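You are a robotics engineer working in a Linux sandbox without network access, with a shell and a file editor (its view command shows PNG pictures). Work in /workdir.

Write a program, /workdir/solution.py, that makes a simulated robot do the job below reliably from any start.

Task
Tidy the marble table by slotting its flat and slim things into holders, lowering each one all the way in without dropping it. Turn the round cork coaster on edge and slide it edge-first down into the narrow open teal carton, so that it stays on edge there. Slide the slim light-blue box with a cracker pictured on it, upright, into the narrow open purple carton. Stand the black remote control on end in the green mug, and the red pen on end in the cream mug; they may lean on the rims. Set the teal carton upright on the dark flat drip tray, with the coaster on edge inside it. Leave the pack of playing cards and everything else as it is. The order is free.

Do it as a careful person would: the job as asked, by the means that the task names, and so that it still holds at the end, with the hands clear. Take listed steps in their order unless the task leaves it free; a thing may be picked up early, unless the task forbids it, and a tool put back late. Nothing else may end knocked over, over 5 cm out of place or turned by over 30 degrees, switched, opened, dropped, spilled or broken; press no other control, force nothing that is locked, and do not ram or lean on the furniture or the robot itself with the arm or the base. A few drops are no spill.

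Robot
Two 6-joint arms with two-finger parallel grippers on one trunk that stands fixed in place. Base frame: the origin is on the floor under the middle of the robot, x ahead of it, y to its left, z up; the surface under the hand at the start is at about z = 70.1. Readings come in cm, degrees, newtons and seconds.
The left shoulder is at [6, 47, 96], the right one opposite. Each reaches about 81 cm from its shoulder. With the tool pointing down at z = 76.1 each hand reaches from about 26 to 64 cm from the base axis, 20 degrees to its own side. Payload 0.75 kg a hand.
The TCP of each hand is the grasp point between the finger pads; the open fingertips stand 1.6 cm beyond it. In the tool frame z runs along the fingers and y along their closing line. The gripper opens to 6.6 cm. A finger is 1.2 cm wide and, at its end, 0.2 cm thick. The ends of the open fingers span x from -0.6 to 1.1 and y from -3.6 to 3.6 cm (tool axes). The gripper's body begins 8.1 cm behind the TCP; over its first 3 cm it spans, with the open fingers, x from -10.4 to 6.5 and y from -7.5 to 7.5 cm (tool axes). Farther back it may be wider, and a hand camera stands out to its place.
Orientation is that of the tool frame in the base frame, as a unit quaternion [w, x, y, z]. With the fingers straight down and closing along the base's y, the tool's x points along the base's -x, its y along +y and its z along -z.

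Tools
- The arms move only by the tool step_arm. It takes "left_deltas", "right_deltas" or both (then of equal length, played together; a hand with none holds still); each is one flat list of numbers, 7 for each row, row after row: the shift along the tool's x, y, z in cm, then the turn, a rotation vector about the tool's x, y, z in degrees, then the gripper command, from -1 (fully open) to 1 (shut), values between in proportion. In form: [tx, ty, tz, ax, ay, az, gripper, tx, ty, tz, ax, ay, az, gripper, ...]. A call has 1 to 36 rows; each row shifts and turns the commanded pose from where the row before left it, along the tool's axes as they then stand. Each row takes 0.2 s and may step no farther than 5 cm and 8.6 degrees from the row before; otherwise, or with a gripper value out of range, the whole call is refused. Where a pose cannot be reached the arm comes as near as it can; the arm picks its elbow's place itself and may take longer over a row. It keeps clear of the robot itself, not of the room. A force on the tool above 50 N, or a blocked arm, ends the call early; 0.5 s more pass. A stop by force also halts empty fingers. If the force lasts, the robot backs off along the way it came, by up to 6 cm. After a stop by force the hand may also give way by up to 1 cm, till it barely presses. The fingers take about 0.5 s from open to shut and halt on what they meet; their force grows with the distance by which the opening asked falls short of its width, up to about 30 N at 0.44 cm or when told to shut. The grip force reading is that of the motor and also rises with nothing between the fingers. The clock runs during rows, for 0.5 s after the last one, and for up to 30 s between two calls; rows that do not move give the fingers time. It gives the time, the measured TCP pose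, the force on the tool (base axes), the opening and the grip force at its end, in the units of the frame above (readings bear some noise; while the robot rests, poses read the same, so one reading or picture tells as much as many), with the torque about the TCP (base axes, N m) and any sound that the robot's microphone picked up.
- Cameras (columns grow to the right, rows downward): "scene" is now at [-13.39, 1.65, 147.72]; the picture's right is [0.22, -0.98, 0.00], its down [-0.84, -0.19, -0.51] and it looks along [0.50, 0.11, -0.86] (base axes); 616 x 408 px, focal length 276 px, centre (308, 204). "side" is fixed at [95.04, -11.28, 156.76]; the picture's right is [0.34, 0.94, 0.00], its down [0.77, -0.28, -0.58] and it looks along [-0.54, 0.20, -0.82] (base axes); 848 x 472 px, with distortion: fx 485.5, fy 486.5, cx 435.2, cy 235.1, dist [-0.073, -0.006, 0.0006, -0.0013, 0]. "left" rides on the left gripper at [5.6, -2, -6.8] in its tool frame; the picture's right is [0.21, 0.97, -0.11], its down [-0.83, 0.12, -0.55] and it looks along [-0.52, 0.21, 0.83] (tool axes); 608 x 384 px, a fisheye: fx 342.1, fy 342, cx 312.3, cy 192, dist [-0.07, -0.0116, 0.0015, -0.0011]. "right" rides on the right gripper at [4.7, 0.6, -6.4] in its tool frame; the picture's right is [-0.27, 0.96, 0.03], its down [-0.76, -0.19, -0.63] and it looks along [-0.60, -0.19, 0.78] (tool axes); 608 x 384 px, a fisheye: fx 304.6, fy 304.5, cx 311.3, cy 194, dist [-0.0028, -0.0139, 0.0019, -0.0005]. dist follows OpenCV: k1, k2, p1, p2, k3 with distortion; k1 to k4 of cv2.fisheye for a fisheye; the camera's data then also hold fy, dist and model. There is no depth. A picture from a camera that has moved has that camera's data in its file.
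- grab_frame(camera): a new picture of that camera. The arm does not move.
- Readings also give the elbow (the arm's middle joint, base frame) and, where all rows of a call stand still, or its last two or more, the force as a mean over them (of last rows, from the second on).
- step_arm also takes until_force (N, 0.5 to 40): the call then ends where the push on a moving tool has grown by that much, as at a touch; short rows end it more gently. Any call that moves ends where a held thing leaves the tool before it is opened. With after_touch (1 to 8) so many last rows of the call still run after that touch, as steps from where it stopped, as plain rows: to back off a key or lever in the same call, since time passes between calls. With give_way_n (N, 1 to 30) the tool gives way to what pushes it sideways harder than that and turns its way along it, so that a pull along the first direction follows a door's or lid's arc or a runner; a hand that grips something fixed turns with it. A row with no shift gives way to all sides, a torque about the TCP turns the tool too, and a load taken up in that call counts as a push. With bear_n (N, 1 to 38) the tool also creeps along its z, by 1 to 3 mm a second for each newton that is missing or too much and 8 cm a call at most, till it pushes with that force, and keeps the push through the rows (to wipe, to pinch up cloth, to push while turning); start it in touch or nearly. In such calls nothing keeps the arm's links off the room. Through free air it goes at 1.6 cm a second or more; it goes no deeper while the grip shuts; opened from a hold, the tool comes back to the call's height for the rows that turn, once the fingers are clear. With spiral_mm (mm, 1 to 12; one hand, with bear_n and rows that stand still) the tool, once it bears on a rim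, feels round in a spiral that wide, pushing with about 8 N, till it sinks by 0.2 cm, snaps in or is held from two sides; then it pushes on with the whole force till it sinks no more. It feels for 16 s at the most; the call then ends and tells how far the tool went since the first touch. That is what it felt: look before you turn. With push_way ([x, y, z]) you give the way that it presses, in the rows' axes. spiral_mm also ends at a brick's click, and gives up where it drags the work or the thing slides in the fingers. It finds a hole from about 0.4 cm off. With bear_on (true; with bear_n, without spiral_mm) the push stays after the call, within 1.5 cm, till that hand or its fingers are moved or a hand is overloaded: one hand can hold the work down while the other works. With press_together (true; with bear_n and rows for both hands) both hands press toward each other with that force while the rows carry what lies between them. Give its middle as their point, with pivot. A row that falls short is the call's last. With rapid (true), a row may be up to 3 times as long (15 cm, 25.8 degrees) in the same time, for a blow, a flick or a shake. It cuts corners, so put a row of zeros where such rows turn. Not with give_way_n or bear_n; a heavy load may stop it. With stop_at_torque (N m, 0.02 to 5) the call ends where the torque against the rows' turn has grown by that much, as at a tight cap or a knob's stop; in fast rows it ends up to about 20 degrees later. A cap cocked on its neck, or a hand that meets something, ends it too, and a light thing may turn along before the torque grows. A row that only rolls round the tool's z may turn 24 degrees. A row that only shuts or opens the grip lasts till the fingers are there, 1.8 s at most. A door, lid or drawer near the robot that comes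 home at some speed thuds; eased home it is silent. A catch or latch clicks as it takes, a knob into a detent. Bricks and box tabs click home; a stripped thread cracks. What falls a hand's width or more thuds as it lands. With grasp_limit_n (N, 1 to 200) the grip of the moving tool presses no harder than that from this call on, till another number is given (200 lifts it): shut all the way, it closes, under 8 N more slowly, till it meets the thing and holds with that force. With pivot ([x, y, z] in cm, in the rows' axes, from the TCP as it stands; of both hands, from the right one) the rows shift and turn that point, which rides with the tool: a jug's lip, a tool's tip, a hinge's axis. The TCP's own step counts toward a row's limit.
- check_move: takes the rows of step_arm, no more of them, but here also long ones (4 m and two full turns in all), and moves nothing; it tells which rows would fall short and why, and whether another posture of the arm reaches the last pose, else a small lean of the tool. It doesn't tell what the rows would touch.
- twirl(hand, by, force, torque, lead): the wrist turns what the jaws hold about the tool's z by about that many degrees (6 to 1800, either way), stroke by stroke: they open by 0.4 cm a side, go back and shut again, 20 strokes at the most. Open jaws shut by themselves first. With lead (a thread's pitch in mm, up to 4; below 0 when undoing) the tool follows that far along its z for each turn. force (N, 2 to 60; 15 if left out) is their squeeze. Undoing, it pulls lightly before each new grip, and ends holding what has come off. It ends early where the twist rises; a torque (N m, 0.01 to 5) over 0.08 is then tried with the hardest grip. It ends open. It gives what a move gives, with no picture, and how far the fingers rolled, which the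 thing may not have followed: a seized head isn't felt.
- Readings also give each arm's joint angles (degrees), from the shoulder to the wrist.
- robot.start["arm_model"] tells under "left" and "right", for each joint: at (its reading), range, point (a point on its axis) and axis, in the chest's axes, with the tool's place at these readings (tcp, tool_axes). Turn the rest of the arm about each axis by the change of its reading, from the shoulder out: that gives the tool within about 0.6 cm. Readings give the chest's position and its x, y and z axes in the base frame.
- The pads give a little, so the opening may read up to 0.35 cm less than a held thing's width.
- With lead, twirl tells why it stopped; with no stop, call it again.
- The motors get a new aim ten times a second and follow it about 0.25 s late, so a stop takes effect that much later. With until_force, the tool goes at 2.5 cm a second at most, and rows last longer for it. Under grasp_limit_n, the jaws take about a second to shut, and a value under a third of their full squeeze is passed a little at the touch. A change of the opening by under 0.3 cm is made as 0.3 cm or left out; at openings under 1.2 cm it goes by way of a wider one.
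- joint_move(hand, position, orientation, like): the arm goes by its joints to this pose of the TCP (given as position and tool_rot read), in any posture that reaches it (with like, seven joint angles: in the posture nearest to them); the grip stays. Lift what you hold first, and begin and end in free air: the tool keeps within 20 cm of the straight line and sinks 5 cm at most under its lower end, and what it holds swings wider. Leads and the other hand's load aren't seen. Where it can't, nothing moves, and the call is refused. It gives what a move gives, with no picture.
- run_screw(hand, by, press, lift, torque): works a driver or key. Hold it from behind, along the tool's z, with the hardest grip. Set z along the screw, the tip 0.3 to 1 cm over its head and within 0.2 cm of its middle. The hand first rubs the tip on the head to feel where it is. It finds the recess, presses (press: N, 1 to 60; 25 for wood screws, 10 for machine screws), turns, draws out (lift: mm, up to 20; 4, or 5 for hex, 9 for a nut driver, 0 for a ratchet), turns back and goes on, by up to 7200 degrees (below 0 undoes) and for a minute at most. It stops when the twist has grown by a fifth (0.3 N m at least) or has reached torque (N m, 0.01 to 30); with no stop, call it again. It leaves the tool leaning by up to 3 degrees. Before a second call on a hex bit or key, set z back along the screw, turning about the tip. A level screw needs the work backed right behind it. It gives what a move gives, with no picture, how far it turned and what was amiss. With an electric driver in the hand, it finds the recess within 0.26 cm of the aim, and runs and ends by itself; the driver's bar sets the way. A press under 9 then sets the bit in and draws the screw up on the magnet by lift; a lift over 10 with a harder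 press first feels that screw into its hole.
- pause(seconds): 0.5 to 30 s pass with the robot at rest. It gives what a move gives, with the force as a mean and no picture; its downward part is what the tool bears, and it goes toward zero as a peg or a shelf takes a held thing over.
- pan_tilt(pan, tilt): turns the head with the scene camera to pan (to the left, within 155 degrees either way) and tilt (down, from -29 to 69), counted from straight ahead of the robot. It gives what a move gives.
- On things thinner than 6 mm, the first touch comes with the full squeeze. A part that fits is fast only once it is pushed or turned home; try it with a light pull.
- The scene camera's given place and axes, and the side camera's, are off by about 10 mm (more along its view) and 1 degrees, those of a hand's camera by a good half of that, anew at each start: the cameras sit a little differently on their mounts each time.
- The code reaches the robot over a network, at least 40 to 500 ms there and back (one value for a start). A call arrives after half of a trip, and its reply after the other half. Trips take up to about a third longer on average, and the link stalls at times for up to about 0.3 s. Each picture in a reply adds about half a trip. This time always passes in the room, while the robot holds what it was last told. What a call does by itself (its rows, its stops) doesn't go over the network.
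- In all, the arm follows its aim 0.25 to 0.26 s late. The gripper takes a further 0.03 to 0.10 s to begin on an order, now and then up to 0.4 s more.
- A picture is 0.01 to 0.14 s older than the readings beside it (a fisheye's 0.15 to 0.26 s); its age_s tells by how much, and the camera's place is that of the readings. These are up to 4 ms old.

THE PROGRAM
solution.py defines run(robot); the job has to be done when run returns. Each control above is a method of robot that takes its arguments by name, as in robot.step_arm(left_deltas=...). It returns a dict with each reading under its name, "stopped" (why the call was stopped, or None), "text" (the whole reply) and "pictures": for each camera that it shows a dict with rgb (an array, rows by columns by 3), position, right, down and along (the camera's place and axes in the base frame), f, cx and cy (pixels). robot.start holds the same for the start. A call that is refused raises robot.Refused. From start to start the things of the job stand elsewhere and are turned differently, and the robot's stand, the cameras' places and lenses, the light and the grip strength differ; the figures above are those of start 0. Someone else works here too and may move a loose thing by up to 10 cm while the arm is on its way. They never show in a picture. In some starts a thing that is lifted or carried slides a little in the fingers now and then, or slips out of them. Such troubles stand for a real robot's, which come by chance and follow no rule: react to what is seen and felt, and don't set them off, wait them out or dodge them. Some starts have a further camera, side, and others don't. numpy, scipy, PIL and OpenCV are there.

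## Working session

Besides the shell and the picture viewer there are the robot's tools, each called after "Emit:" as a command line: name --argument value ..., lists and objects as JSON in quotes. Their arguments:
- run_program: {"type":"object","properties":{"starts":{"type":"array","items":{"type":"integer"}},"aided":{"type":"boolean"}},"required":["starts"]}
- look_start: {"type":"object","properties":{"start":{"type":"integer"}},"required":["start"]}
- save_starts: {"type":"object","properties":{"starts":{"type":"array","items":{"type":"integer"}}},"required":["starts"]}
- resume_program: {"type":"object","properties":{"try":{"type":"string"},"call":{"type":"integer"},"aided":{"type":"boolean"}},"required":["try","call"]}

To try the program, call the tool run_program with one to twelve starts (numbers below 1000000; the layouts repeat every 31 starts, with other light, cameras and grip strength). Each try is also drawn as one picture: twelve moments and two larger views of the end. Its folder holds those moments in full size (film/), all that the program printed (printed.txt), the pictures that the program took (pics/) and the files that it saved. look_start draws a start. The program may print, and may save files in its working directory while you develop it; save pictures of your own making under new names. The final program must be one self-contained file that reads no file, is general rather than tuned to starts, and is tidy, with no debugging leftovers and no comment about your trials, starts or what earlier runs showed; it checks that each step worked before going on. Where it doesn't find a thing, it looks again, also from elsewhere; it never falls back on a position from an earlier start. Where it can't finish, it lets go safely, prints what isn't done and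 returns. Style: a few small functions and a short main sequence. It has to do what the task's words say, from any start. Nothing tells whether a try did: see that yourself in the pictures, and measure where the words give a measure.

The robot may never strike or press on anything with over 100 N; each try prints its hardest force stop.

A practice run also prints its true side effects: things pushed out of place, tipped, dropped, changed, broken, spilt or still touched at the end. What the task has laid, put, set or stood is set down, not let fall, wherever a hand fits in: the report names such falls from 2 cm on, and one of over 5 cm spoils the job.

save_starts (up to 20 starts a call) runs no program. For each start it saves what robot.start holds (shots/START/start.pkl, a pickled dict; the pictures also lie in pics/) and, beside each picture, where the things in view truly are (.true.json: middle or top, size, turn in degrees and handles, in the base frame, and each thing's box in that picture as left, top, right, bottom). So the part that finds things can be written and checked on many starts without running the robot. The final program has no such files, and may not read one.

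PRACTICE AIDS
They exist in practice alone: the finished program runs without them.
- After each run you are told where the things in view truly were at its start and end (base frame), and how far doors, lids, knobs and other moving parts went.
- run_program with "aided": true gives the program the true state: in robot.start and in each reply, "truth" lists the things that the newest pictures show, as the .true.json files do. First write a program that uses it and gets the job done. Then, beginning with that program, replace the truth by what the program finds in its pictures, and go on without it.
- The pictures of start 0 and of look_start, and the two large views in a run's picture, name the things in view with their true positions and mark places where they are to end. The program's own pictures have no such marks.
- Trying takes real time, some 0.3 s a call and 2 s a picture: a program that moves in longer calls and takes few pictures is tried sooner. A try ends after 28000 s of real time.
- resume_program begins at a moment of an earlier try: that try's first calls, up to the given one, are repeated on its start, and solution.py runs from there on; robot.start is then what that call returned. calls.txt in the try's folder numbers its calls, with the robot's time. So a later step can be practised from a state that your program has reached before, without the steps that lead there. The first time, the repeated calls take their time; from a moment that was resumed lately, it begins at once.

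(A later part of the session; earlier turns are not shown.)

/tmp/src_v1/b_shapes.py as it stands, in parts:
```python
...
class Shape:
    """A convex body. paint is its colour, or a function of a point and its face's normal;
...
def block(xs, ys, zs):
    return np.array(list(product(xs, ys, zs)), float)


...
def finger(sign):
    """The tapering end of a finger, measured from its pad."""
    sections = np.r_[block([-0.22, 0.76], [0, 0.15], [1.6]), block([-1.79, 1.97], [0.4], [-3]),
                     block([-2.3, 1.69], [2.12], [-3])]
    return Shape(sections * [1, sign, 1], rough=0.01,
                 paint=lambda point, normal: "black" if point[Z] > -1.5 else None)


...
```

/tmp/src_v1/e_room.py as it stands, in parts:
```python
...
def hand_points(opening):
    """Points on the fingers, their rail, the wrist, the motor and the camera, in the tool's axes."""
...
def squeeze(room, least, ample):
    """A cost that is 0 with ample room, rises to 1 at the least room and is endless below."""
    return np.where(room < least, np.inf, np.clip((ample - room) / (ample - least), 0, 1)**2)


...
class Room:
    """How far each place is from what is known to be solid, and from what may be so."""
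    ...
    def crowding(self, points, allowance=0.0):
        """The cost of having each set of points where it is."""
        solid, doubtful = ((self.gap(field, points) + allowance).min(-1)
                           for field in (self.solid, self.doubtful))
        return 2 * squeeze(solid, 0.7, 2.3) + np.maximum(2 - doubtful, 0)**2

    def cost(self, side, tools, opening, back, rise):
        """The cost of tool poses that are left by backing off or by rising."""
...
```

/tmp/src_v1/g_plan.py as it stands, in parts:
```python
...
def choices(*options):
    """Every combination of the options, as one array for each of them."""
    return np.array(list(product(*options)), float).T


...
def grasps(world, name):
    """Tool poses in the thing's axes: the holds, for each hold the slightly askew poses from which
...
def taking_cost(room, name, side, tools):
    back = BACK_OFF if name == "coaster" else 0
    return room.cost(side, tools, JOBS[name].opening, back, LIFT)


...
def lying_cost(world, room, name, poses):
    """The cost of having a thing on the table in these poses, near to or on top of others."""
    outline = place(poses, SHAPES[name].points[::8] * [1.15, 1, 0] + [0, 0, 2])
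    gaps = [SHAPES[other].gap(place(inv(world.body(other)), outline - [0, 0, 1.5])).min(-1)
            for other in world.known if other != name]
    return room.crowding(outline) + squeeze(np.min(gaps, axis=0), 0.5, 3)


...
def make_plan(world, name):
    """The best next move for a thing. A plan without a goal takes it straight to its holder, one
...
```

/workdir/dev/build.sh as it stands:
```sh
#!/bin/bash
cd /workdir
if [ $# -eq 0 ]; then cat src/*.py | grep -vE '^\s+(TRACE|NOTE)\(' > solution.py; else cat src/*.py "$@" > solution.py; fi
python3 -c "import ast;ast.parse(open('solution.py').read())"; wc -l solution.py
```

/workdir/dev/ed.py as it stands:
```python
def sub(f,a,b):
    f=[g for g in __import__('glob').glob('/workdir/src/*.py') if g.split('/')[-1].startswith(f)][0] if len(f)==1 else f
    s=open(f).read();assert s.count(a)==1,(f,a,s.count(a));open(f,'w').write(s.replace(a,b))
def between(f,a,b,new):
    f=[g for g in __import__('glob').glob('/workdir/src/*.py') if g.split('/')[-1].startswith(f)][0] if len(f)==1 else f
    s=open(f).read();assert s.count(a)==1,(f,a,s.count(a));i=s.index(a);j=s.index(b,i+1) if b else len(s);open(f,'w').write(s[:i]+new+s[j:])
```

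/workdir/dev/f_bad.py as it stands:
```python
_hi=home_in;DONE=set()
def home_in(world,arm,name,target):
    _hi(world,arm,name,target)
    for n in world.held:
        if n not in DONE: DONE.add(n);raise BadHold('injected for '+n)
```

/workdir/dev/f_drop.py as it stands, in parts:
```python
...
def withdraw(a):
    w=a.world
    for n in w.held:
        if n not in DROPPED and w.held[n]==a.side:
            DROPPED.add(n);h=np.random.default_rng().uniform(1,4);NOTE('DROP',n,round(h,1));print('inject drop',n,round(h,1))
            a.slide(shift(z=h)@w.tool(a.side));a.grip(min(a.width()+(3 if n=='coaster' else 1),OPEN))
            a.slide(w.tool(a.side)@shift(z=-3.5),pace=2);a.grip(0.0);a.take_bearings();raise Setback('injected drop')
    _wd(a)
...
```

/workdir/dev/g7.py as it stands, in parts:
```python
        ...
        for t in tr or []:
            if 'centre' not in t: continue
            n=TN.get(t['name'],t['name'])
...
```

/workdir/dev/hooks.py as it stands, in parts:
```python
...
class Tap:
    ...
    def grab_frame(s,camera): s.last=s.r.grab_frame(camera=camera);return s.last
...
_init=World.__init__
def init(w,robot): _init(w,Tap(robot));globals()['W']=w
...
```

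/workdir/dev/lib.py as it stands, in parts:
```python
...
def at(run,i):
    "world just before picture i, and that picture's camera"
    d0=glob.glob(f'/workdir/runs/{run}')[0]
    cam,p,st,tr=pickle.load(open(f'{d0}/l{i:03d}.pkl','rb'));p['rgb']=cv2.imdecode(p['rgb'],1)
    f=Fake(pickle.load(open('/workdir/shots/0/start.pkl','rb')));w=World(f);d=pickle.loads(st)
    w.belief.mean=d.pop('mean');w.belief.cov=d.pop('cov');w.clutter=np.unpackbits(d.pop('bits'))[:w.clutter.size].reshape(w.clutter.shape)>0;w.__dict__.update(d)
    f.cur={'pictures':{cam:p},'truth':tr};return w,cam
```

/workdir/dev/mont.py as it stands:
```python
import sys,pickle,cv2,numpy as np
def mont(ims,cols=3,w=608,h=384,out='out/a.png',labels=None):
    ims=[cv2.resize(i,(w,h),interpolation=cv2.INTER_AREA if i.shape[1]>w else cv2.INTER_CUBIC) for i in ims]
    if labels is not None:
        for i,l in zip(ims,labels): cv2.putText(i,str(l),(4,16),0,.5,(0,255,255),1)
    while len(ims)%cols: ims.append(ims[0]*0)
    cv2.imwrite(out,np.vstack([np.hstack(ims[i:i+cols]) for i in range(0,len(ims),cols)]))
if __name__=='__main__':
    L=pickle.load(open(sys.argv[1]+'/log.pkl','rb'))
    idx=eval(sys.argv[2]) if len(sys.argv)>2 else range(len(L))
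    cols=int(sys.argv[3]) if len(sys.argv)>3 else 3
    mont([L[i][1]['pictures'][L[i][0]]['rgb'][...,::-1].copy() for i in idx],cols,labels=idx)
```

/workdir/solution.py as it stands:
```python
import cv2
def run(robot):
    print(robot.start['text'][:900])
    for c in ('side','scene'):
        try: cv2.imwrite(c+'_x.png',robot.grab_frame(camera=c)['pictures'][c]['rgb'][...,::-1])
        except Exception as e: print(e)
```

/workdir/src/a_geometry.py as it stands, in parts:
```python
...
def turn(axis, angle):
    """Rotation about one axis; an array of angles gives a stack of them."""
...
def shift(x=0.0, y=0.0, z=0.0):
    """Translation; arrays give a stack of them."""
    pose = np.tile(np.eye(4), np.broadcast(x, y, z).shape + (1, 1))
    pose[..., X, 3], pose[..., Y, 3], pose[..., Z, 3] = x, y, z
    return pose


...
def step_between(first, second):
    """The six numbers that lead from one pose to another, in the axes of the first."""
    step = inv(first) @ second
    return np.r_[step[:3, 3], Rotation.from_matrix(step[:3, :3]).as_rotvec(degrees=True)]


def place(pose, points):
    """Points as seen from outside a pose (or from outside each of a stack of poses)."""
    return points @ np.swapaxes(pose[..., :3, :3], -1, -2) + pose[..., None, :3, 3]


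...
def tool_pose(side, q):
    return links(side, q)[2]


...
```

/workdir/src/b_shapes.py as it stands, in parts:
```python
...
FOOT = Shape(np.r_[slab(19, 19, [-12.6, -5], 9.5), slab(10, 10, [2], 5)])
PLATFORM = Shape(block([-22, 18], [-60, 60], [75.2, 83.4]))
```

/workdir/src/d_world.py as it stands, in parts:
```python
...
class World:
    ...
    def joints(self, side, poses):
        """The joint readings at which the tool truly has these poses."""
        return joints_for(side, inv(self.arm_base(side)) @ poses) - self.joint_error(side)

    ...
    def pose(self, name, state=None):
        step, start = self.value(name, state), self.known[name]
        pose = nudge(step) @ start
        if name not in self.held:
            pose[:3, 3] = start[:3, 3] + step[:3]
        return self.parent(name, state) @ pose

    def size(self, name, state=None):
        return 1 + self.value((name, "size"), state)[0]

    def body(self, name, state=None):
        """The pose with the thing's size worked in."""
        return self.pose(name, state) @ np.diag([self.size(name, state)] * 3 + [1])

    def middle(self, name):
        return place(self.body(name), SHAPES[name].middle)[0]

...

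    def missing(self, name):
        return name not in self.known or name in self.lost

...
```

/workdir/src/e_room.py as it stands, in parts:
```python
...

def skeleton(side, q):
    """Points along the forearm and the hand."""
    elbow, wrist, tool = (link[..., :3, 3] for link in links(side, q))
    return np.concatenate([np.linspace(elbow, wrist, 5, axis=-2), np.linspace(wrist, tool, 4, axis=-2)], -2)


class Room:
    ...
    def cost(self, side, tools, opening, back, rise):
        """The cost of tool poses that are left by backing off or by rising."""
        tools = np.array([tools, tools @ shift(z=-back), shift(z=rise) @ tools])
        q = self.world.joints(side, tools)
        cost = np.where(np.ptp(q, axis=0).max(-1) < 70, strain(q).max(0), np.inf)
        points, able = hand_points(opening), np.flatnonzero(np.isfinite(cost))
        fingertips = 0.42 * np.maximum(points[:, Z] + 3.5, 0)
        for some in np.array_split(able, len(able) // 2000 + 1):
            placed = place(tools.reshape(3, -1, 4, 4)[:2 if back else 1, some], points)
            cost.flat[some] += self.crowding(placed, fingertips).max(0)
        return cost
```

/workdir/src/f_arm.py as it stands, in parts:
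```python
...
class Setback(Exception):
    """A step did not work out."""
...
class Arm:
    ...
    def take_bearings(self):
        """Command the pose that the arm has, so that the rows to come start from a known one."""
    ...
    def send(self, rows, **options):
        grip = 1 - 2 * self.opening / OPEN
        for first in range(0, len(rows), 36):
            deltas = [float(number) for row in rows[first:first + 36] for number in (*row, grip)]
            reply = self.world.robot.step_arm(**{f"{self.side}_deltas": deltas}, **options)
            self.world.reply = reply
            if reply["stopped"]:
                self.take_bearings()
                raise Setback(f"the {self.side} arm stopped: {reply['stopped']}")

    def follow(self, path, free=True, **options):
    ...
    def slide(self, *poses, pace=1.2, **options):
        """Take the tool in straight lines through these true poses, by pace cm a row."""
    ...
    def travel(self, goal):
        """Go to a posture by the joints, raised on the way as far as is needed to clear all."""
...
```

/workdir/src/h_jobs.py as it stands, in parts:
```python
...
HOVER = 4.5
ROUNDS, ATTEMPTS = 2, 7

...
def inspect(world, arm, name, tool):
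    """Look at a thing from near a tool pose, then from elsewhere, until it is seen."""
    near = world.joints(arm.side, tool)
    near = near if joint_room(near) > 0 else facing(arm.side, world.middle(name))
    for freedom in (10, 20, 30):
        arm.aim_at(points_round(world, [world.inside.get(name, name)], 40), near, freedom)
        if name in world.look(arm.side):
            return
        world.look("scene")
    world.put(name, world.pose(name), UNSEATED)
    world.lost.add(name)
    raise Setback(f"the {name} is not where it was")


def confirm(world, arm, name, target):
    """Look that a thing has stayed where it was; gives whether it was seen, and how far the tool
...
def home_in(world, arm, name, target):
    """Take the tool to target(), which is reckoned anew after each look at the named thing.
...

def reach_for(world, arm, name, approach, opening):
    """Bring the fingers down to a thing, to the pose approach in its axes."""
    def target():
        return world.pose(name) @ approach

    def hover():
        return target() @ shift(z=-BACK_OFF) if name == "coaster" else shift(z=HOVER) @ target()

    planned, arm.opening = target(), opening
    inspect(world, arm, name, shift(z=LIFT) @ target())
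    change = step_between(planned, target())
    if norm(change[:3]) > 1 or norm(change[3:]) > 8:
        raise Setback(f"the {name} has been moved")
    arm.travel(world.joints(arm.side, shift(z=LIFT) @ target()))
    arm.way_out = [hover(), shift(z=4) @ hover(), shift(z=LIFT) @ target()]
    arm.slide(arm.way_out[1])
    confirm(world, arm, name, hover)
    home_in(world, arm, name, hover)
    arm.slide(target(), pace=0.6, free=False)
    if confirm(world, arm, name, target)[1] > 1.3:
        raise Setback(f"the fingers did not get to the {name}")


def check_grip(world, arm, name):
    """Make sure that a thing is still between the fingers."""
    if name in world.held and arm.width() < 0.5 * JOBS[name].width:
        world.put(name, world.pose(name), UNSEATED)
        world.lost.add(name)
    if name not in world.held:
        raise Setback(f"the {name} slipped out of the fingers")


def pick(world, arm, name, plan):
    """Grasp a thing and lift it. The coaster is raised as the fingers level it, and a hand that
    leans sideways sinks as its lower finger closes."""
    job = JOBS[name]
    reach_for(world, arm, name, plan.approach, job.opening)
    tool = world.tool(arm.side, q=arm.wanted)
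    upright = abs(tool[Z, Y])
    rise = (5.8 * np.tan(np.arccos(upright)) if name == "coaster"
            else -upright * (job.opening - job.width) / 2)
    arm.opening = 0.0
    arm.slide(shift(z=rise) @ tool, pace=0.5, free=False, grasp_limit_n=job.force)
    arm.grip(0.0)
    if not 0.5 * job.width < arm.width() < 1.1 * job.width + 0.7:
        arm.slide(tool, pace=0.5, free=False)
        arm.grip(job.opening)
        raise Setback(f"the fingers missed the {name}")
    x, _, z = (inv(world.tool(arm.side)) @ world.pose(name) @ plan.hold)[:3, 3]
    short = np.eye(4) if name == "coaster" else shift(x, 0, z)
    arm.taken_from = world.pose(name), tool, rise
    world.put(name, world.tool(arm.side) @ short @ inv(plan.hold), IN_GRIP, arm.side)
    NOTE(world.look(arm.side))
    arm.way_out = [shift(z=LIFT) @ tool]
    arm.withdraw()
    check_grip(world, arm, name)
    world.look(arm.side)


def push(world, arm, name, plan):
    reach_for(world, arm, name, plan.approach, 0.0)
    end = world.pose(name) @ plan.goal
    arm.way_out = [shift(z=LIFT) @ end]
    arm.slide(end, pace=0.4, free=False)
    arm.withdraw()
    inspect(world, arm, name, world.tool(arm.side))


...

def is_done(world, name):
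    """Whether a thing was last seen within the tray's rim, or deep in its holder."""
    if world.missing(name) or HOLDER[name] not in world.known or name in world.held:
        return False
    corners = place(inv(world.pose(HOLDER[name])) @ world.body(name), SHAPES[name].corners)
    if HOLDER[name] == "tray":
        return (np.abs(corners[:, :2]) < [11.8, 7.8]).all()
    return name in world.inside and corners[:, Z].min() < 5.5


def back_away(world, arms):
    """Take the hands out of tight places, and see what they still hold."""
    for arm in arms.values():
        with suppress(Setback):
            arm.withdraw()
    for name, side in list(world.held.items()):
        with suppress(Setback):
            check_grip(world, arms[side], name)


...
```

View /workdir/out/a.png

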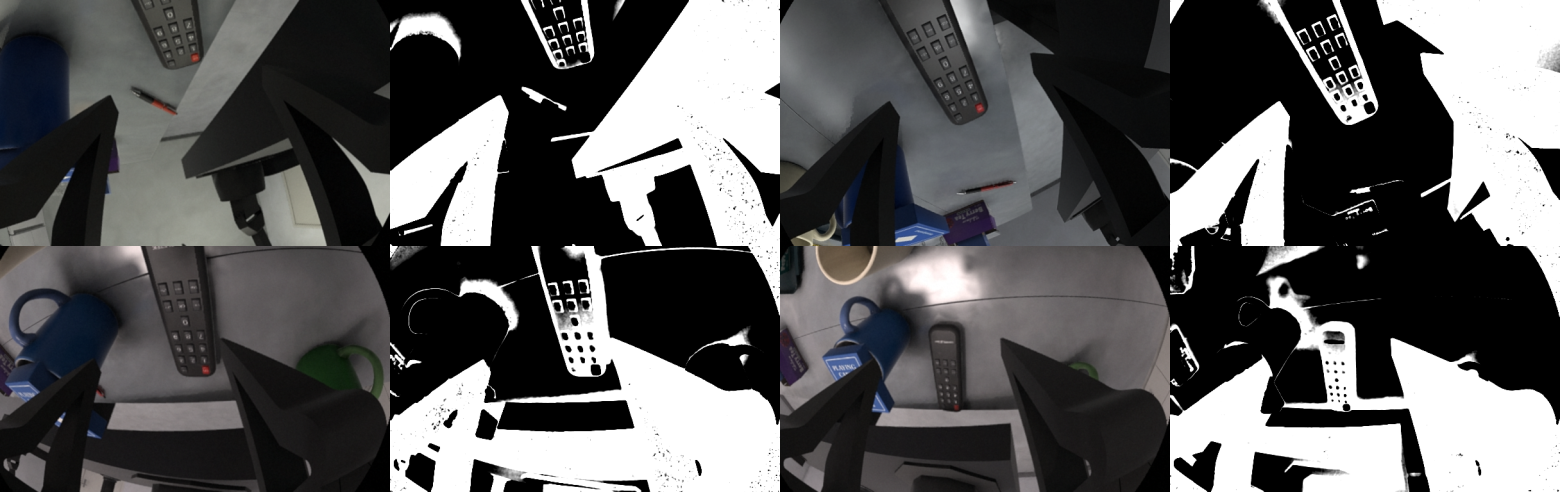

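```bash
cd /workdir && export OMP_NUM_THREADS=1; python3 - <<'E'
exec(open('dev/ed.py').read())
sub('f','''            if reply["stopped"]:
                self.take_bearings()
                raise Setback(f"the {self.side} arm stopped: {reply['stopped']}")
''','''            if reply["stopped"] or "out of reach" in reply["text"]:
                self.take_bearings()
                raise Setback(f"the {self.side} arm stopped: {reply['stopped'] or 'out of reach'}")
''')
sub('d','''    def missing(self, name):
''','''    def lose(self, name, pose):
        """Note that a thing's place is no longer known; this pose is the best guess."""
        self.put(name, pose, UNSEATED)
        self.lost.add(name)

    def missing(self, name):
''')
sub('h','''    world.put(name, world.pose(name), UNSEATED)
    world.lost.add(name)
    raise Setback(f"the {name} is not where it was")''','''    world.lose(name, world.pose(name))
    raise Setback(f"the {name} is not where it was")''')
sub('h','''        world.put(name, world.pose(name), UNSEATED)
        world.lost.add(name)
''','''        resting = arm.taken_from[0]
        world.lose(name, shift(*(world.pose(name) - resting)[:2, 3]) @ resting)
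''')
sub('e','''def skeleton(side, q):''','''def overhang(points, margin=1.8):
    """How far points must go forward before they can rise past the robot's platform."""
    below = points[points[:, Z] < PLATFORM.corners[:, Z].max()]
    level = below * [1, 1, 0] + PLATFORM.middle * [0, 0, 1]
    return np.max(margin - below[PLATFORM.gap(level) < margin, X] + PLATFORM_EDGE, initial=0)


def skeleton(side, q):''')
sub('b','PLATFORM = Shape(block([-22, 18], [-60, 60], [75.2, 83.4]))','PLATFORM_EDGE = 18.0\nPLATFORM = Shape(block([-22, PLATFORM_EDGE], [-60, 60], [75.2, 83.4]))')
between('h','def reach_for(','def check_grip(','''def raised(tool, opening, height):
    """A pose this much higher, and far enough out for the hand to pass the platform."""
    return shift(overhang(place(tool, hand_points(opening))), 0, height) @ tool


def reach_for(world, arm, name, approach, opening):
    """Bring the fingers down to a thing, to the pose approach in its axes."""
    def target():
        return world.pose(name) @ approach

    def hover():
        if name == "coaster":
            return target() @ shift(z=-BACK_OFF)
        return raised(target(), opening, HOVER)

    planned, arm.opening = target(), opening
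    inspect(world, arm, name, raised(planned, opening, LIFT))
    change = step_between(planned, target())
    if norm(change[:3]) > 1 or norm(change[3:]) > 8:
        raise Setback(f"the {name} has been moved")
    above = raised(target(), opening, LIFT)
    arm.travel(world.joints(arm.side, above))
    arm.way_out = [hover(), shift(z=4) @ hover(), above]
    arm.slide(arm.way_out[1])
    confirm(world, arm, name, hover)
    home_in(world, arm, name, hover)
    arm.slide(target(), pace=0.6, free=False)
    if confirm(world, arm, name, target)[1] > 1.3:
        raise Setback(f"the fingers did not get to the {name}")


''')
sub('h','''    arm.way_out = [shift(z=LIFT) @ tool]
    arm.withdraw()
    check_grip''','''    out = overhang(np.r_[place(world.body(name), SHAPES[name].corners), place(tool, hand_points(job.width))])
    arm.way_out = [shift(out, 0, height) @ tool for height in (rise + 1, LIFT)]
    arm.withdraw()
    check_grip''')
sub('h','arm.way_out = [shift(z=LIFT) @ end]','arm.way_out = [raised(end, 0.0, LIFT)]')
between('h','def is_done(','def back_away(','''def is_done(world, name):
    """Whether a thing was last seen within the tray's rim, or with its foot deep in its holder."""
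    holder = HOLDER[name]
    if world.missing(name) or holder not in world.known or name in world.held:
        return False
    corners = place(inv(world.pose(holder)) @ world.body(name), SHAPES[name].corners)
    if holder == "tray":
        return (np.abs(corners[:, :2]) < [11.8, 7.8]).all()
    x, y, z = corners[corners[:, Z].argmin()]
    return z < 5.5 and SHAPES[holder].gap(np.array([x, y, 4])) < (name in world.inside)


''')
sub('e','''            placed = place(tools.reshape(3, -1, 4, 4)[:2 if back else 1, some], points)
            cost.flat[some] += self.crowding(placed, fingertips).max(0)
''','''            placed = place(tools.reshape(3, -1, 4, 4)[:2 if back else 1, some], points)
            as_read = place(tool_pose(side, q[0].reshape(-1, 6)[some]), points)
            cost.flat[some] += self.crowding(placed, fingertips).max(0)
            cost.flat[some] += 6 * np.maximum(0.8 - PLATFORM.gap(as_read).min(-1), 0)
''')
sub('h','ROUNDS, ATTEMPTS = 2, 7','ROUNDS, ATTEMPTS = 2, 8')
E
cat > dev/p2.py <<'E'
exec(open('/workdir/dev/lib.py').read())
for a in sys.argv[2:]:
    run,i=a.split(':');w,c=at(run,int(i));n=sys.argv[1];t=time.time();p=make_plan(w,n);T=w.pose(n)@p.approach;o=0 if p.hold is None else JOBS[n].opening
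    P=place(T,hand_points(o));R=Room(w,n)
    print(a,w.middle(n),p.side,'%.1f'%p.cost,'push' if p.hold is None else 'relay' if p.goal is not None else 'direct','tip',(T@shift(z=1.6))[:3,3],'z',T[:3,2],'plat %.1f'%PLATFORM.gap(P).min(),'read %.1f'%PLATFORM.gap(place(tool_pose(p.side,w.joints(p.side,T)),hand_points(o))).min(),'doubt %.1f'%R.gap(R.doubtful,P).min(),'out %.1f'%overhang(P),'%.0fs'%(time.time()-t))
E
python3 dev/p2.py remote 020_start104:46 020_start104:62 020_start106:110
```

```text
020_start104:46 [21.95 -3.5  71.82] left 9.6 push tip [18.25  2.41 71.73] z [-0.61 -0.37 -0.71] plat 0.7 read 1.2 doubt 3.5 out 1.8 1s
020_start104:62 [ 21.6  -13.73  71.47] right 14.1 push tip [ 18.06 -13.75  71.4 ] z [-0.63  0.34 -0.7 ] plat 0.5 read 0.5 doubt 2.2 out 2.0 1s
020_start106:110 [ 25.02 -51.25  71.67] right 8.6 direct tip [ 27.72 -51.88  71.53] z [ 0.04  0.19 -0.98] plat 2.5 read 1.8 doubt -0.1 out 0.0 1s
```

```bash
cd /workdir && awk '$2>388 && $2<394' runs/020_start104/calls.txt; dev/build.sh dev/hooks.py dev/f_bad.py
```

```text
183 388.6 s step_arm
184 391.3 s step_arm
185 391.4 s grab_frame
1823 solution.py
```

Emit:
resume_program --try "020_start104" --call 184 --aided true

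```text
start 104: the program crashed; ended at 391 s after 0 calls; force stops 0; side effects: none; picture: runs/021_start104/film.png
truly, at the start (base frame, cm): remote control middle [22.4, -3.9, 71.6], turned -178.0 degrees; mug top [35.5, -26.7, 71.5], turned -74.0 degrees; pen middle [24.8, 12.9, 71.3], turned -153.0 degrees; mug top [53.7, -9.0, 71.5], turned 74.0 degrees; coaster middle [36.8, 26.0, 78.3], turned -91.0 degrees; tea carton top [40.1, 5.1, 71.0], turned 103.0 degrees; cracker box middle [39.6, 48.6, 76.8], turned 42.0 degrees; tea carton top [36.8, 26.0, 71.0], turned -1.0 degrees; peppermint tea box middle [40.1, 5.1, 74.4], turned 103.0 degrees; drip tray middle [62.2, 13.2, 71.5], turned 12.0 degrees; pack of cards middle [34.9, -7.0, 81.3], turned -91.0 degrees; mug middle [38.2, -7.0, 75.5], turned -1.0 degrees; berry tea box middle [36.8, 26.0, 74.4], turned -1.0 degrees; mug middle [54.2, -7.3, 75.5], turned 74.0 degrees; mug middle [36.0, -28.4, 75.5], turned -74.0 degrees; embossed glass middle [50.7, 38.2, 76.2], turned -6.0 degrees
truly, at the end (base frame, cm): remote control middle [21.9, -13.8, 71.6], turned -178.0 degrees; mug top [35.5, -26.7, 71.5], turned -74.0 degrees; pen middle [24.8, 12.9, 71.3], turned -153.0 degrees; mug top [53.7, -9.0, 71.5], turned 74.0 degrees; coaster middle [36.7, 26.7, 78.3], turned -90.0 degrees; tea carton top [60.1, 14.2, 71.3], turned -168.0 degrees; cracker box middle [39.6, 48.7, 76.8], turned 41.0 degrees; tea carton top [36.8, 26.0, 71.0], turned -1.0 degrees; peppermint tea box middle [60.1, 14.2, 74.7], turned -168.0 degrees; drip tray middle [62.2, 13.2, 71.5], turned 12.0 degrees; embossed glass middle [48.6, 63.2, 76.2], turned -133.0 degrees
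truly, parts that move: tea box flap turns from 0 (shut) to 160 (open) degrees: 80 at the start, 80 to 80 on the way, 80 at the end
Traceback (most recent call last):
  File "solution.py", line 1762, in run
    world = World(robot)
  File "solution.py", line 1785, in init
    def init(w,robot): _init(w,Tap(robot));globals()['W']=w
                       ~~~~~^^^^^^^^^^^^^^
  File "solution.py", line 620, in __init__
    @ stated_pose(self.reply["pictures"][side]) for side in SHOULDER}
                  ~~~~~~~~~~~~~~~~~~~~~~^^^^^^
KeyError: 'left'
```

```bash
cd /workdir && python3 - <<'E'
exec(open('dev/ed.py').read())
sub('dev/hooks.py',"def init(w,robot): _init(w,Tap(robot));globals()['W']=w","""def init(w,robot):
    for c in ('left','right','scene'):
        if c not in robot.start['pictures']: r=robot.grab_frame(camera=c);robot.start['pictures'][c]=r['pictures'][c];robot.start['truth']=r.get('truth',[])
    _init(w,Tap(robot));globals()['W']=w""")
E
dev/build.sh dev/hooks.py dev/f_bad.py
```

```text
1826 solution.py
```

Emit:
resume_program --try "020_start104" --call 184 --aided true

```text
start 104: the program ran to its end; ended at 1346 s after 455 calls; force stops 1, the hardest at 50 N; side effects: none; picture: runs/022_start104/film.png
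truly, at the start (base frame, cm): remote control middle [22.4, -3.9, 71.6], turned -178.0 degrees; mug top [35.5, -26.7, 71.5], turned -74.0 degrees; pen middle [24.8, 12.9, 71.3], turned -153.0 degrees; mug top [53.7, -9.0, 71.5], turned 74.0 degrees; coaster middle [36.8, 26.0, 78.3], turned -91.0 degrees; tea carton top [40.1, 5.1, 71.0], turned 103.0 degrees; cracker box middle [39.6, 48.6, 76.8], turned 42.0 degrees; tea carton top [36.8, 26.0, 71.0], turned -1.0 degrees; peppermint tea box middle [40.1, 5.1, 74.4], turned 103.0 degrees; drip tray middle [62.2, 13.2, 71.5], turned 12.0 degrees; pack of cards middle [34.9, -7.0, 81.3], turned -91.0 degrees; mug middle [38.2, -7.0, 75.5], turned -1.0 degrees; berry tea box middle [36.8, 26.0, 74.4], turned -1.0 degrees; mug middle [54.2, -7.3, 75.5], turned 74.0 degrees; mug middle [36.0, -28.4, 75.5], turned -74.0 degrees; embossed glass middle [50.7, 38.2, 76.2], turned -6.0 degrees
truly, at the end (base frame, cm): remote control middle [37.7, -26.7, 80.2], turned -23.0 degrees; mug top [36.7, -26.9, 71.5], turned -77.0 degrees; pen middle [53.2, -8.3, 77.3], turned -91.0 degrees; coaster middle [61.1, 14.3, 76.0], turned -169.0 degrees; tea carton top [60.1, 14.2, 71.3], turned -168.0 degrees; cracker box middle [36.9, 26.8, 77.1], turned 91.0 degrees; tea carton top [36.5, 26.5, 71.0], turned 0.0 degrees; peppermint tea box middle [60.1, 14.2, 74.7], turned -168.0 degrees; drip tray middle [62.2, 13.2, 71.5], turned 12.0 degrees; embossed glass middle [48.6, 63.2, 76.2], turned -133.0 degrees
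truly, parts that move: tea box flap turns from 0 (shut) to 160 (open) degrees: 80 at the start, 80 to 80 on the way, 80 at the end
Setback: injected for coaster.
Setback: injected for cracker box.
Setback: the right arm stopped: stopped in row 10 (right hand): the force on the tool passed its limit at 50 N (the readings are from after the stop); the commanded pose is now the measured one.
Setback: the fingers did not get to the remote.
Setback: the fingers did not get to the remote.
Setback: injected for remote.
Setback: injected for pen.
```

```bash
cd /workdir && export OMP_NUM_THREADS=1; sed -i "s/if 'centre' not in t: continue/if 'centre' not in t or t['name']=='folded paper': continue/" dev/g7.py; python3 dev/g7.py '022*' 0.25 | head;  sed -n '/PLAN remote/,/> slot_in remote/p' runs/022_start104/notes.txt | sed 's/  */ /g' | cut -c1-110 | grep -v "^confirm.*\[-\?0\.\? -\?0\.\? " | head -90
```

```text
022_start104 17 - 18 purple carton [-0.3  0.6  0.   2.   0. ] | pick coaster -> pick coaster
022_start104 88 - 89 mug2 [ 1.1 -0.2  0.  -3.   0. ] | push remote -> push remote
PLAN remote right 17.1 True True
 move l 30 to [ 50. -14. 100. 0. 90. 0.] miss [-0.17 -0.05 0.26] w 6.03
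> push remote
 move r 32 to [ 43. 19. 98. 31. 64. -153.] miss [-0.07 -0.11 -0.03] w 0.0
 pic 72 r 846 crac purp remo pen 
 move r 6 to [ 44. 23. 113. 44. 69. -133.] miss [ 0.08 -0.14 0.02] w 0.0
 move r 4 to [ 44. 29. 113. 46. 65. -139.] miss [ 0.02 0.13 -0.14] w 0.0
 pic 73 r 851 remo 
 move r 4 to [ 44. 36. 113. 48. 61. -143.] miss [0.04 0.22 0.09] w 0.0
 move r 1 to [ 44. 36. 113. 48. 61. -143.] miss [0.17 0.21 0.03] w 0.0
 move r 1 to [ 44. 36. 113. 48. 61. -143.] miss [-0.09 -0.12 -0.09] w 0.0
 move r 1 to [ 44. 36. 113. 48. 61. -143.] miss [-0.01 -0.14 -0.12] w 0.0
 pic 74 r 856 remo pen 
 move r 1 to [ 44. 36. 113. 48. 61. -143.] miss [0.04 0.02 0.04] w 0.0
! SETBACK push the right arm stopped: stopped in row 10 (right hand): the force on the tool passed its limit a
 move r 16 to [ 44. 23. 113. 44. 69. -133.] miss [ 0.03 -0.12 -0.16] w 0.0
PLAN remote right 15.1 True True
> push remote
 move r 4 to [ 40. 20. 109. 39. 59. -153.] miss [-0.27 0.02 -0. ] w 0.0
 pic 75 r 869 crac purp remo 
 move r 4 to [ 44. 23. 113. 44. 69. -133.] miss [ 0.05 0.1 -0.01] w 0.0
 move r 4 to [ 44. 30. 113. 46. 64. -139.] miss [ 0.03 0.04 -0.14] w 0.0
 pic 76 r 874 remo pen 
 move r 4 to [ 44. 36. 112. 48. 61. -143.] miss [-0.03 -0.11 0.14] w 0.0
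 move r 1 to [ 44. 36. 112. 48. 61. -143.] miss [ 0.12 0.07 -0.14] w 0.0
 move r 1 to [ 44. 36. 112. 48. 61. -143.] miss [0.15 0.16 0.18] w 0.0
 move r 1 to [ 44. 36. 112. 48. 61. -143.] miss [-0.02 0.02 0.05] w 0.0
 pic 77 r 879 remo pen 
 move r 1 to [ 44. 36. 112. 48. 61. -143.] miss [-0.02 -0.03 -0.05] w 0.0
 move r 8 to [ 46. 42. 113. 53. 56. -149.] miss [0.45 0.49 0.98] w 0.0
 pic 78 r 883 pen 
 pic 79 s 883 gree crac purp teal crea pen tray 
confirm remote False [ 0. 0. 0. -0. -0. -0.] [ 0.6 0.7 0.8 -1.1 0.7 0.5]
! SETBACK push the fingers did not get to the remote
 move r 18 to [ 44. 23. 113. 44. 69. -132.] miss [-0.05 -0.09 -0.05] w 0.0
PLAN remote right 15.1 True True
> push remote
 move r 5 to [ 44. 20. 113. 40. 52. -152.] miss [-0.04 -0.05 -0.07] w 0.0
 pic 80 r 893 crac purp remo 
 move r 5 to [ 44. 23. 113. 44. 69. -133.] miss [-0.11 0.06 -0.1 ] w 0.0
 move r 4 to [ 44. 30. 113. 46. 64. -138.] miss [0.18 0.21 0.13] w 0.0
 pic 81 r 898 remo pen 
 move r 4 to [ 44. 36. 112. 48. 61. -143.] miss [-0.04 -0.01 -0.08] w 0.0
 pic 82 r 900 remo pen 
 move r 1 to [ 44. 36. 112. 48. 61. -143.] miss [-0.01 0.06 0. ] w 0.0
 move r 8 to [ 46. 43. 113. 53. 56. -149.] miss [0.61 0.45 1.17] w 0.0
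 pic 83 r 905 pen 
 pic 84 s 905 gree crac purp teal crea pen tray 
confirm remote False [ 0. 0. 0. -0. 0. 0.] [ 0.6 0.7 1.1 -1.4 0.5 0.2]
! SETBACK push the fingers did not get to the remote
 move r 18 to [ 44. 23. 113. 44. 69. -132.] miss [-0.22 -0.11 0.02] w 0.0
PLAN remote right 11.8 True True
> push remote
 move r 36 to [ 42. 26. 97. 45. 95. 115.] miss [ 0.2 -0.1 -0.02] w 0.0
 pic 85 r 922 gree remo 
 move r 5 to [ 46. 29. 102. 28. 85. 134.] miss [ 0.14 0.02 -0.02] w 0.0
 move r 4 to [ 46. 35. 103. 28. 80. 131.] miss [-0.15 0.09 0.07] w 0.0
 pic 86 r 926 remo 
confirm remote True [ 0. 0. 0. -0. -0. -0.] [ 0.5 3. 2.7 -0.1 -0.1 -0.3]
 move r 4 to [ 46. 40. 102. 29. 75. 128.] miss [-0.1 -0.15 -0.04] w 0.0
 move r 1 to [ 46. 40. 102. 29. 75. 128.] miss [0.2 0.13 0.04] w 0.0
 move r 1 to [ 46. 40. 102. 29. 75. 128.] miss [ 0.06 0.05 -0.09] w 0.0
 move r 1 to [ 46. 40. 102. 29. 75. 128.] miss [-0.08 -0.1 -0.1 ] w 0.0
 pic 87 r 932 remo 
confirm remote True [ 0. 0. 0. 0. -0. -0.] [ 0.1 -0. -0.1 -0. -0.1 0.1]
 move r 1 to [ 46. 40. 102. 29. 75. 128.] miss [-0.12 -0.12 -0.03] w 0.0
 move r 1 to [ 46. 40. 102. 29. 75. 128.] miss [0.01 0.03 0.09] w 0.0
 move r 8 to [ 47. 47. 102. 30. 70. 125.] miss [0.13 0.37 0.66] w 0.0
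 pic 88 r 937 remo 
 move r 12 to [ 43. 50. 93. 27. 76. 126.] miss [-0.26 0.57 0.79] w 0.0
 move r 17 to [ 43. 33. 95. 26. 89. 133.] miss [ 0.05 -0.2 -0.23] w 0.0
 move r 5 to [ 47. 29. 92. 43. 96. 121.] miss [ 0.14 -0.23 -0.18] w 0.0
 pic 89 r 948 gree LOST {'remote'}
 try remote [ 27. -12.8 71.8] sup 0.76 share 0.94 match 0.64
 try remote [ 51.7 -55.4 71.8] sup 0.51 share 0.84 match 0.42
 try remote [ 48.8 -78.2 71.8] sup 0.11 share 0.76 match 0.43
 pic 90 s 948 crac purp teal crea remo pen tray NEW remote [ 5. 0.3 -0. ]
 move r 5 to [ 42. 32. 88. 49. 81. 140.] miss [-0.09 0.07 0.24] w 0.0
 pic 91 r 952 
 pic 92 s 952 gree crac purp teal crea remo pen tray 
 move r 5 to [ 43. 22. 89. 42. 92. 131.] miss [-0.16 -0.19 -0.02] w 0.0
 pic 93 r 956 gree remo 
PLAN remote right 1.1 False False
> pick remote
 move r 24 to [ 57. 1. 119. 23. 46. -1.] miss [-0.05 0.29 0.2 ] w 6.61
 pic 94 r 964 coas gree crac purp teal remo pen tray 
 move r 8 to [ 51. 11. 117. 14. 46. -41.] miss [-0.04 0.06 0.39] w 6.61
 move r 4 to [ 51. 17. 119. 16. 38. -44.] miss [-0.01 0.02 -0.17] w 6.61
 pic 95 r 970 gree purp remo pen 
confirm remote True [ 0.1 -0. 0.2 -0.1 0.2 -0.3] [ 0.9 -0.5 4. -0. 0.2 -0.3]
```

```bash
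cd /workdir && export OMP_NUM_THREADS=1; python3 - <<'E'
exec(open('dev/ed.py').read())
between('g','def push_plan(','def make_plan(','''def pushes(shape):
    """Places to push at on a slab's sides and corners, as poses whose y is the way of the push,
    and the moves of the slab that come of them."""
    (length, width, _), gyration = shape.size, 0.26 * shape.size[X]
    places = np.r_[shift(length * np.array([-0.34, -0.2, 0, 0.2, 0.34]), -width / 2),
                   shift(length * np.array([-0.47, 0.47]), -0.43 * width) @ turn(Z, [-32, 32])]
    places = np.r_[places, turn(Z, 180) @ places]
    lever = -inv(places)[:, X, 3] / gyration
    moved = (PUSH - 1) / (1 + lever**2)
    x, y = moved * places[:, :2, Y].T
    return places, shift(x, y) @ turn(Z, np.degrees(moved * lever / gyration))


def push_plan(world, room, name, setting):
    """Push a flat thing sideways with the shut fingers, to where there is room to grasp it."""
    places, moves = pushes(SHAPES[name])
    outcomes, (_, approaches, cost) = world.pose(name) @ moves, grasps(world, name)
    onward = np.min([taking_cost(room, name, side, outcomes[:, None, None] @ approaches)
                     + cost + setting[side].min(0)[:, None] for side in SHOULDER], axis=(0, 2, 3))
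    behind, heading, tilt, spin = choices([0.9, 1.7], range(0, 360, 30), [15, 25, 35, 45],
                                          range(0, 360, 20))
    hands = shift(0, -behind, 0.7) @ turn(Z, heading) @ turn(Y, tilt) @ turn(Z, spin) @ FROM_ABOVE
    starts, ends = places[:, None] @ hands, places[:, None] @ shift(y=PUSH) @ hands
    fingers = np.vstack([finger.edges[0][::3] for finger in FINGERS.values()])
    gaps = np.array([SHAPES[name].gap(place(tools, fingers[fingers[:, Z] > -1])).min(-1) for tools in starts])
    cost = ((PUSH_COST + onward.clip(max=30) + lying_cost(world, room, name, outcomes))[:, None]
            + (tilt / 45)**2 + 6 * squeeze(gaps, -0.3, 0.5))
    plans = []
    for side in SHOULDER:
        total = cost + np.max([room.cost(side, world.pose(name) @ tools, 0, 0, LIFT)
                               for tools in (starts, ends)], axis=0)
        best = np.unravel_index(total.argmin(), total.shape)
        plans.append(Plan(total.min(), side, starts[best], None, ends[best]))
    return min(plans, key=lambda plan: plan.cost)


''')
E
sed -i "s/'tip',/'at',(p.approach@shift(z=1.6))[:2,3],'tip',/" dev/p2.py
for r in 016_start8 017_start23 017_start24 019_start101 020_start105 020_start107; do echo -n "$r:"; grep -B30 -m1 "PLAN remote" runs/$r/notes.txt | grep "  pic" | tail -1 | awk '{print $2+1}'; done > /tmp/l; python3 dev/p2.py remote 020_start104:46 020_start104:62 022_start104:72 020_start106:110 $(cat /tmp/l)
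```

```text
020_start104:46 [21.95 -3.5  71.82] left 13.3 push at [8.58 2.83] tip [18.94  5.02 71.82] z [-0.62 -0.35 -0.71] plat 1.0 read 1.3 doubt 3.5 out 1.1 2s
020_start104:62 [ 21.6  -13.73  71.47] right 20.1 push at [0.1  3.34] tip [ 18.26 -13.75  71.5 ] z [-0.63  0.34 -0.7 ] plat 0.7 read 0.7 doubt 2.1 out 1.8 2s
022_start104:72 [ 21.7  -13.35  71.77] right 21.6 push at [0.   4.16] tip [ 17.54 -13.53  71.81] z [-0.71 -0.03 -0.71] plat 0.8 read 1.3 doubt -1.1 out 2.5 2s
020_start106:110 [ 25.02 -51.25  71.67] right 8.6 direct at [2.77 0.  ] tip [ 27.72 -51.88  71.53] z [ 0.04  0.19 -0.98] plat 2.5 read 1.8 doubt -0.1 out 0.0 2s
016_start8:63 [ 24.14 -15.11  71.63] right 3.4 push at [-9.09  3.63] tip [ 20.84 -24.32  71.58] z [-0.42 -0.03 -0.91] plat 1.5 read 1.1 doubt 2.4 out 0.0 2s
017_start23:60 [ 22.87 -10.19  71.61] right 5.4 push at [-8.94  3.5 ] tip [ 18.28 -18.62  71.55] z [-0.7   0.06 -0.71] plat 0.8 read 1.2 doubt 5.1 out 1.7 2s
017_start24:60 [25.32 -5.29 72.01] left 3.3 push at [ 8.92 -3.46] tip [29.77  3.18 71.95] z [-0.24 -0.35 -0.91] plat 6.6 read 6.6 doubt 2.3 out 0.0 2s
019_start101:191 [ 23.52 -14.74  71.82] right 4.0 push at [-9.07  3.59] tip [ 20.29 -23.94  71.81] z [-0.52  0.25 -0.82] plat 2.0 read 1.0 doubt 9.3 out 0.0 2s
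020_start105:140 [ 25.21 -22.94  71.21] right 1.8 direct at [-2.24 -0.01] tip [ 25.3  -25.18  71.23] z [-0.2   0.2  -0.96] plat 1.9 read 2.6 doubt 4.1 out 0.0 0s
020_start107:78 [23.42 -2.49 72.08] right 4.7 direct at [-4.28 -0.03] tip [24.11 -6.72 72.4 ] z [-0.24  0.56 -0.79] plat 1.2 read 0.6 doubt 3.4 out 0.6 2s
```

```bash
cd /workdir && dev/build.sh dev/hooks.py; df -h /workdir | tail -1; du -sh runs
```

```text
1835 solution.py
/dev/vda        252G  7.0G   75G   9% /
5.2G	runs
```

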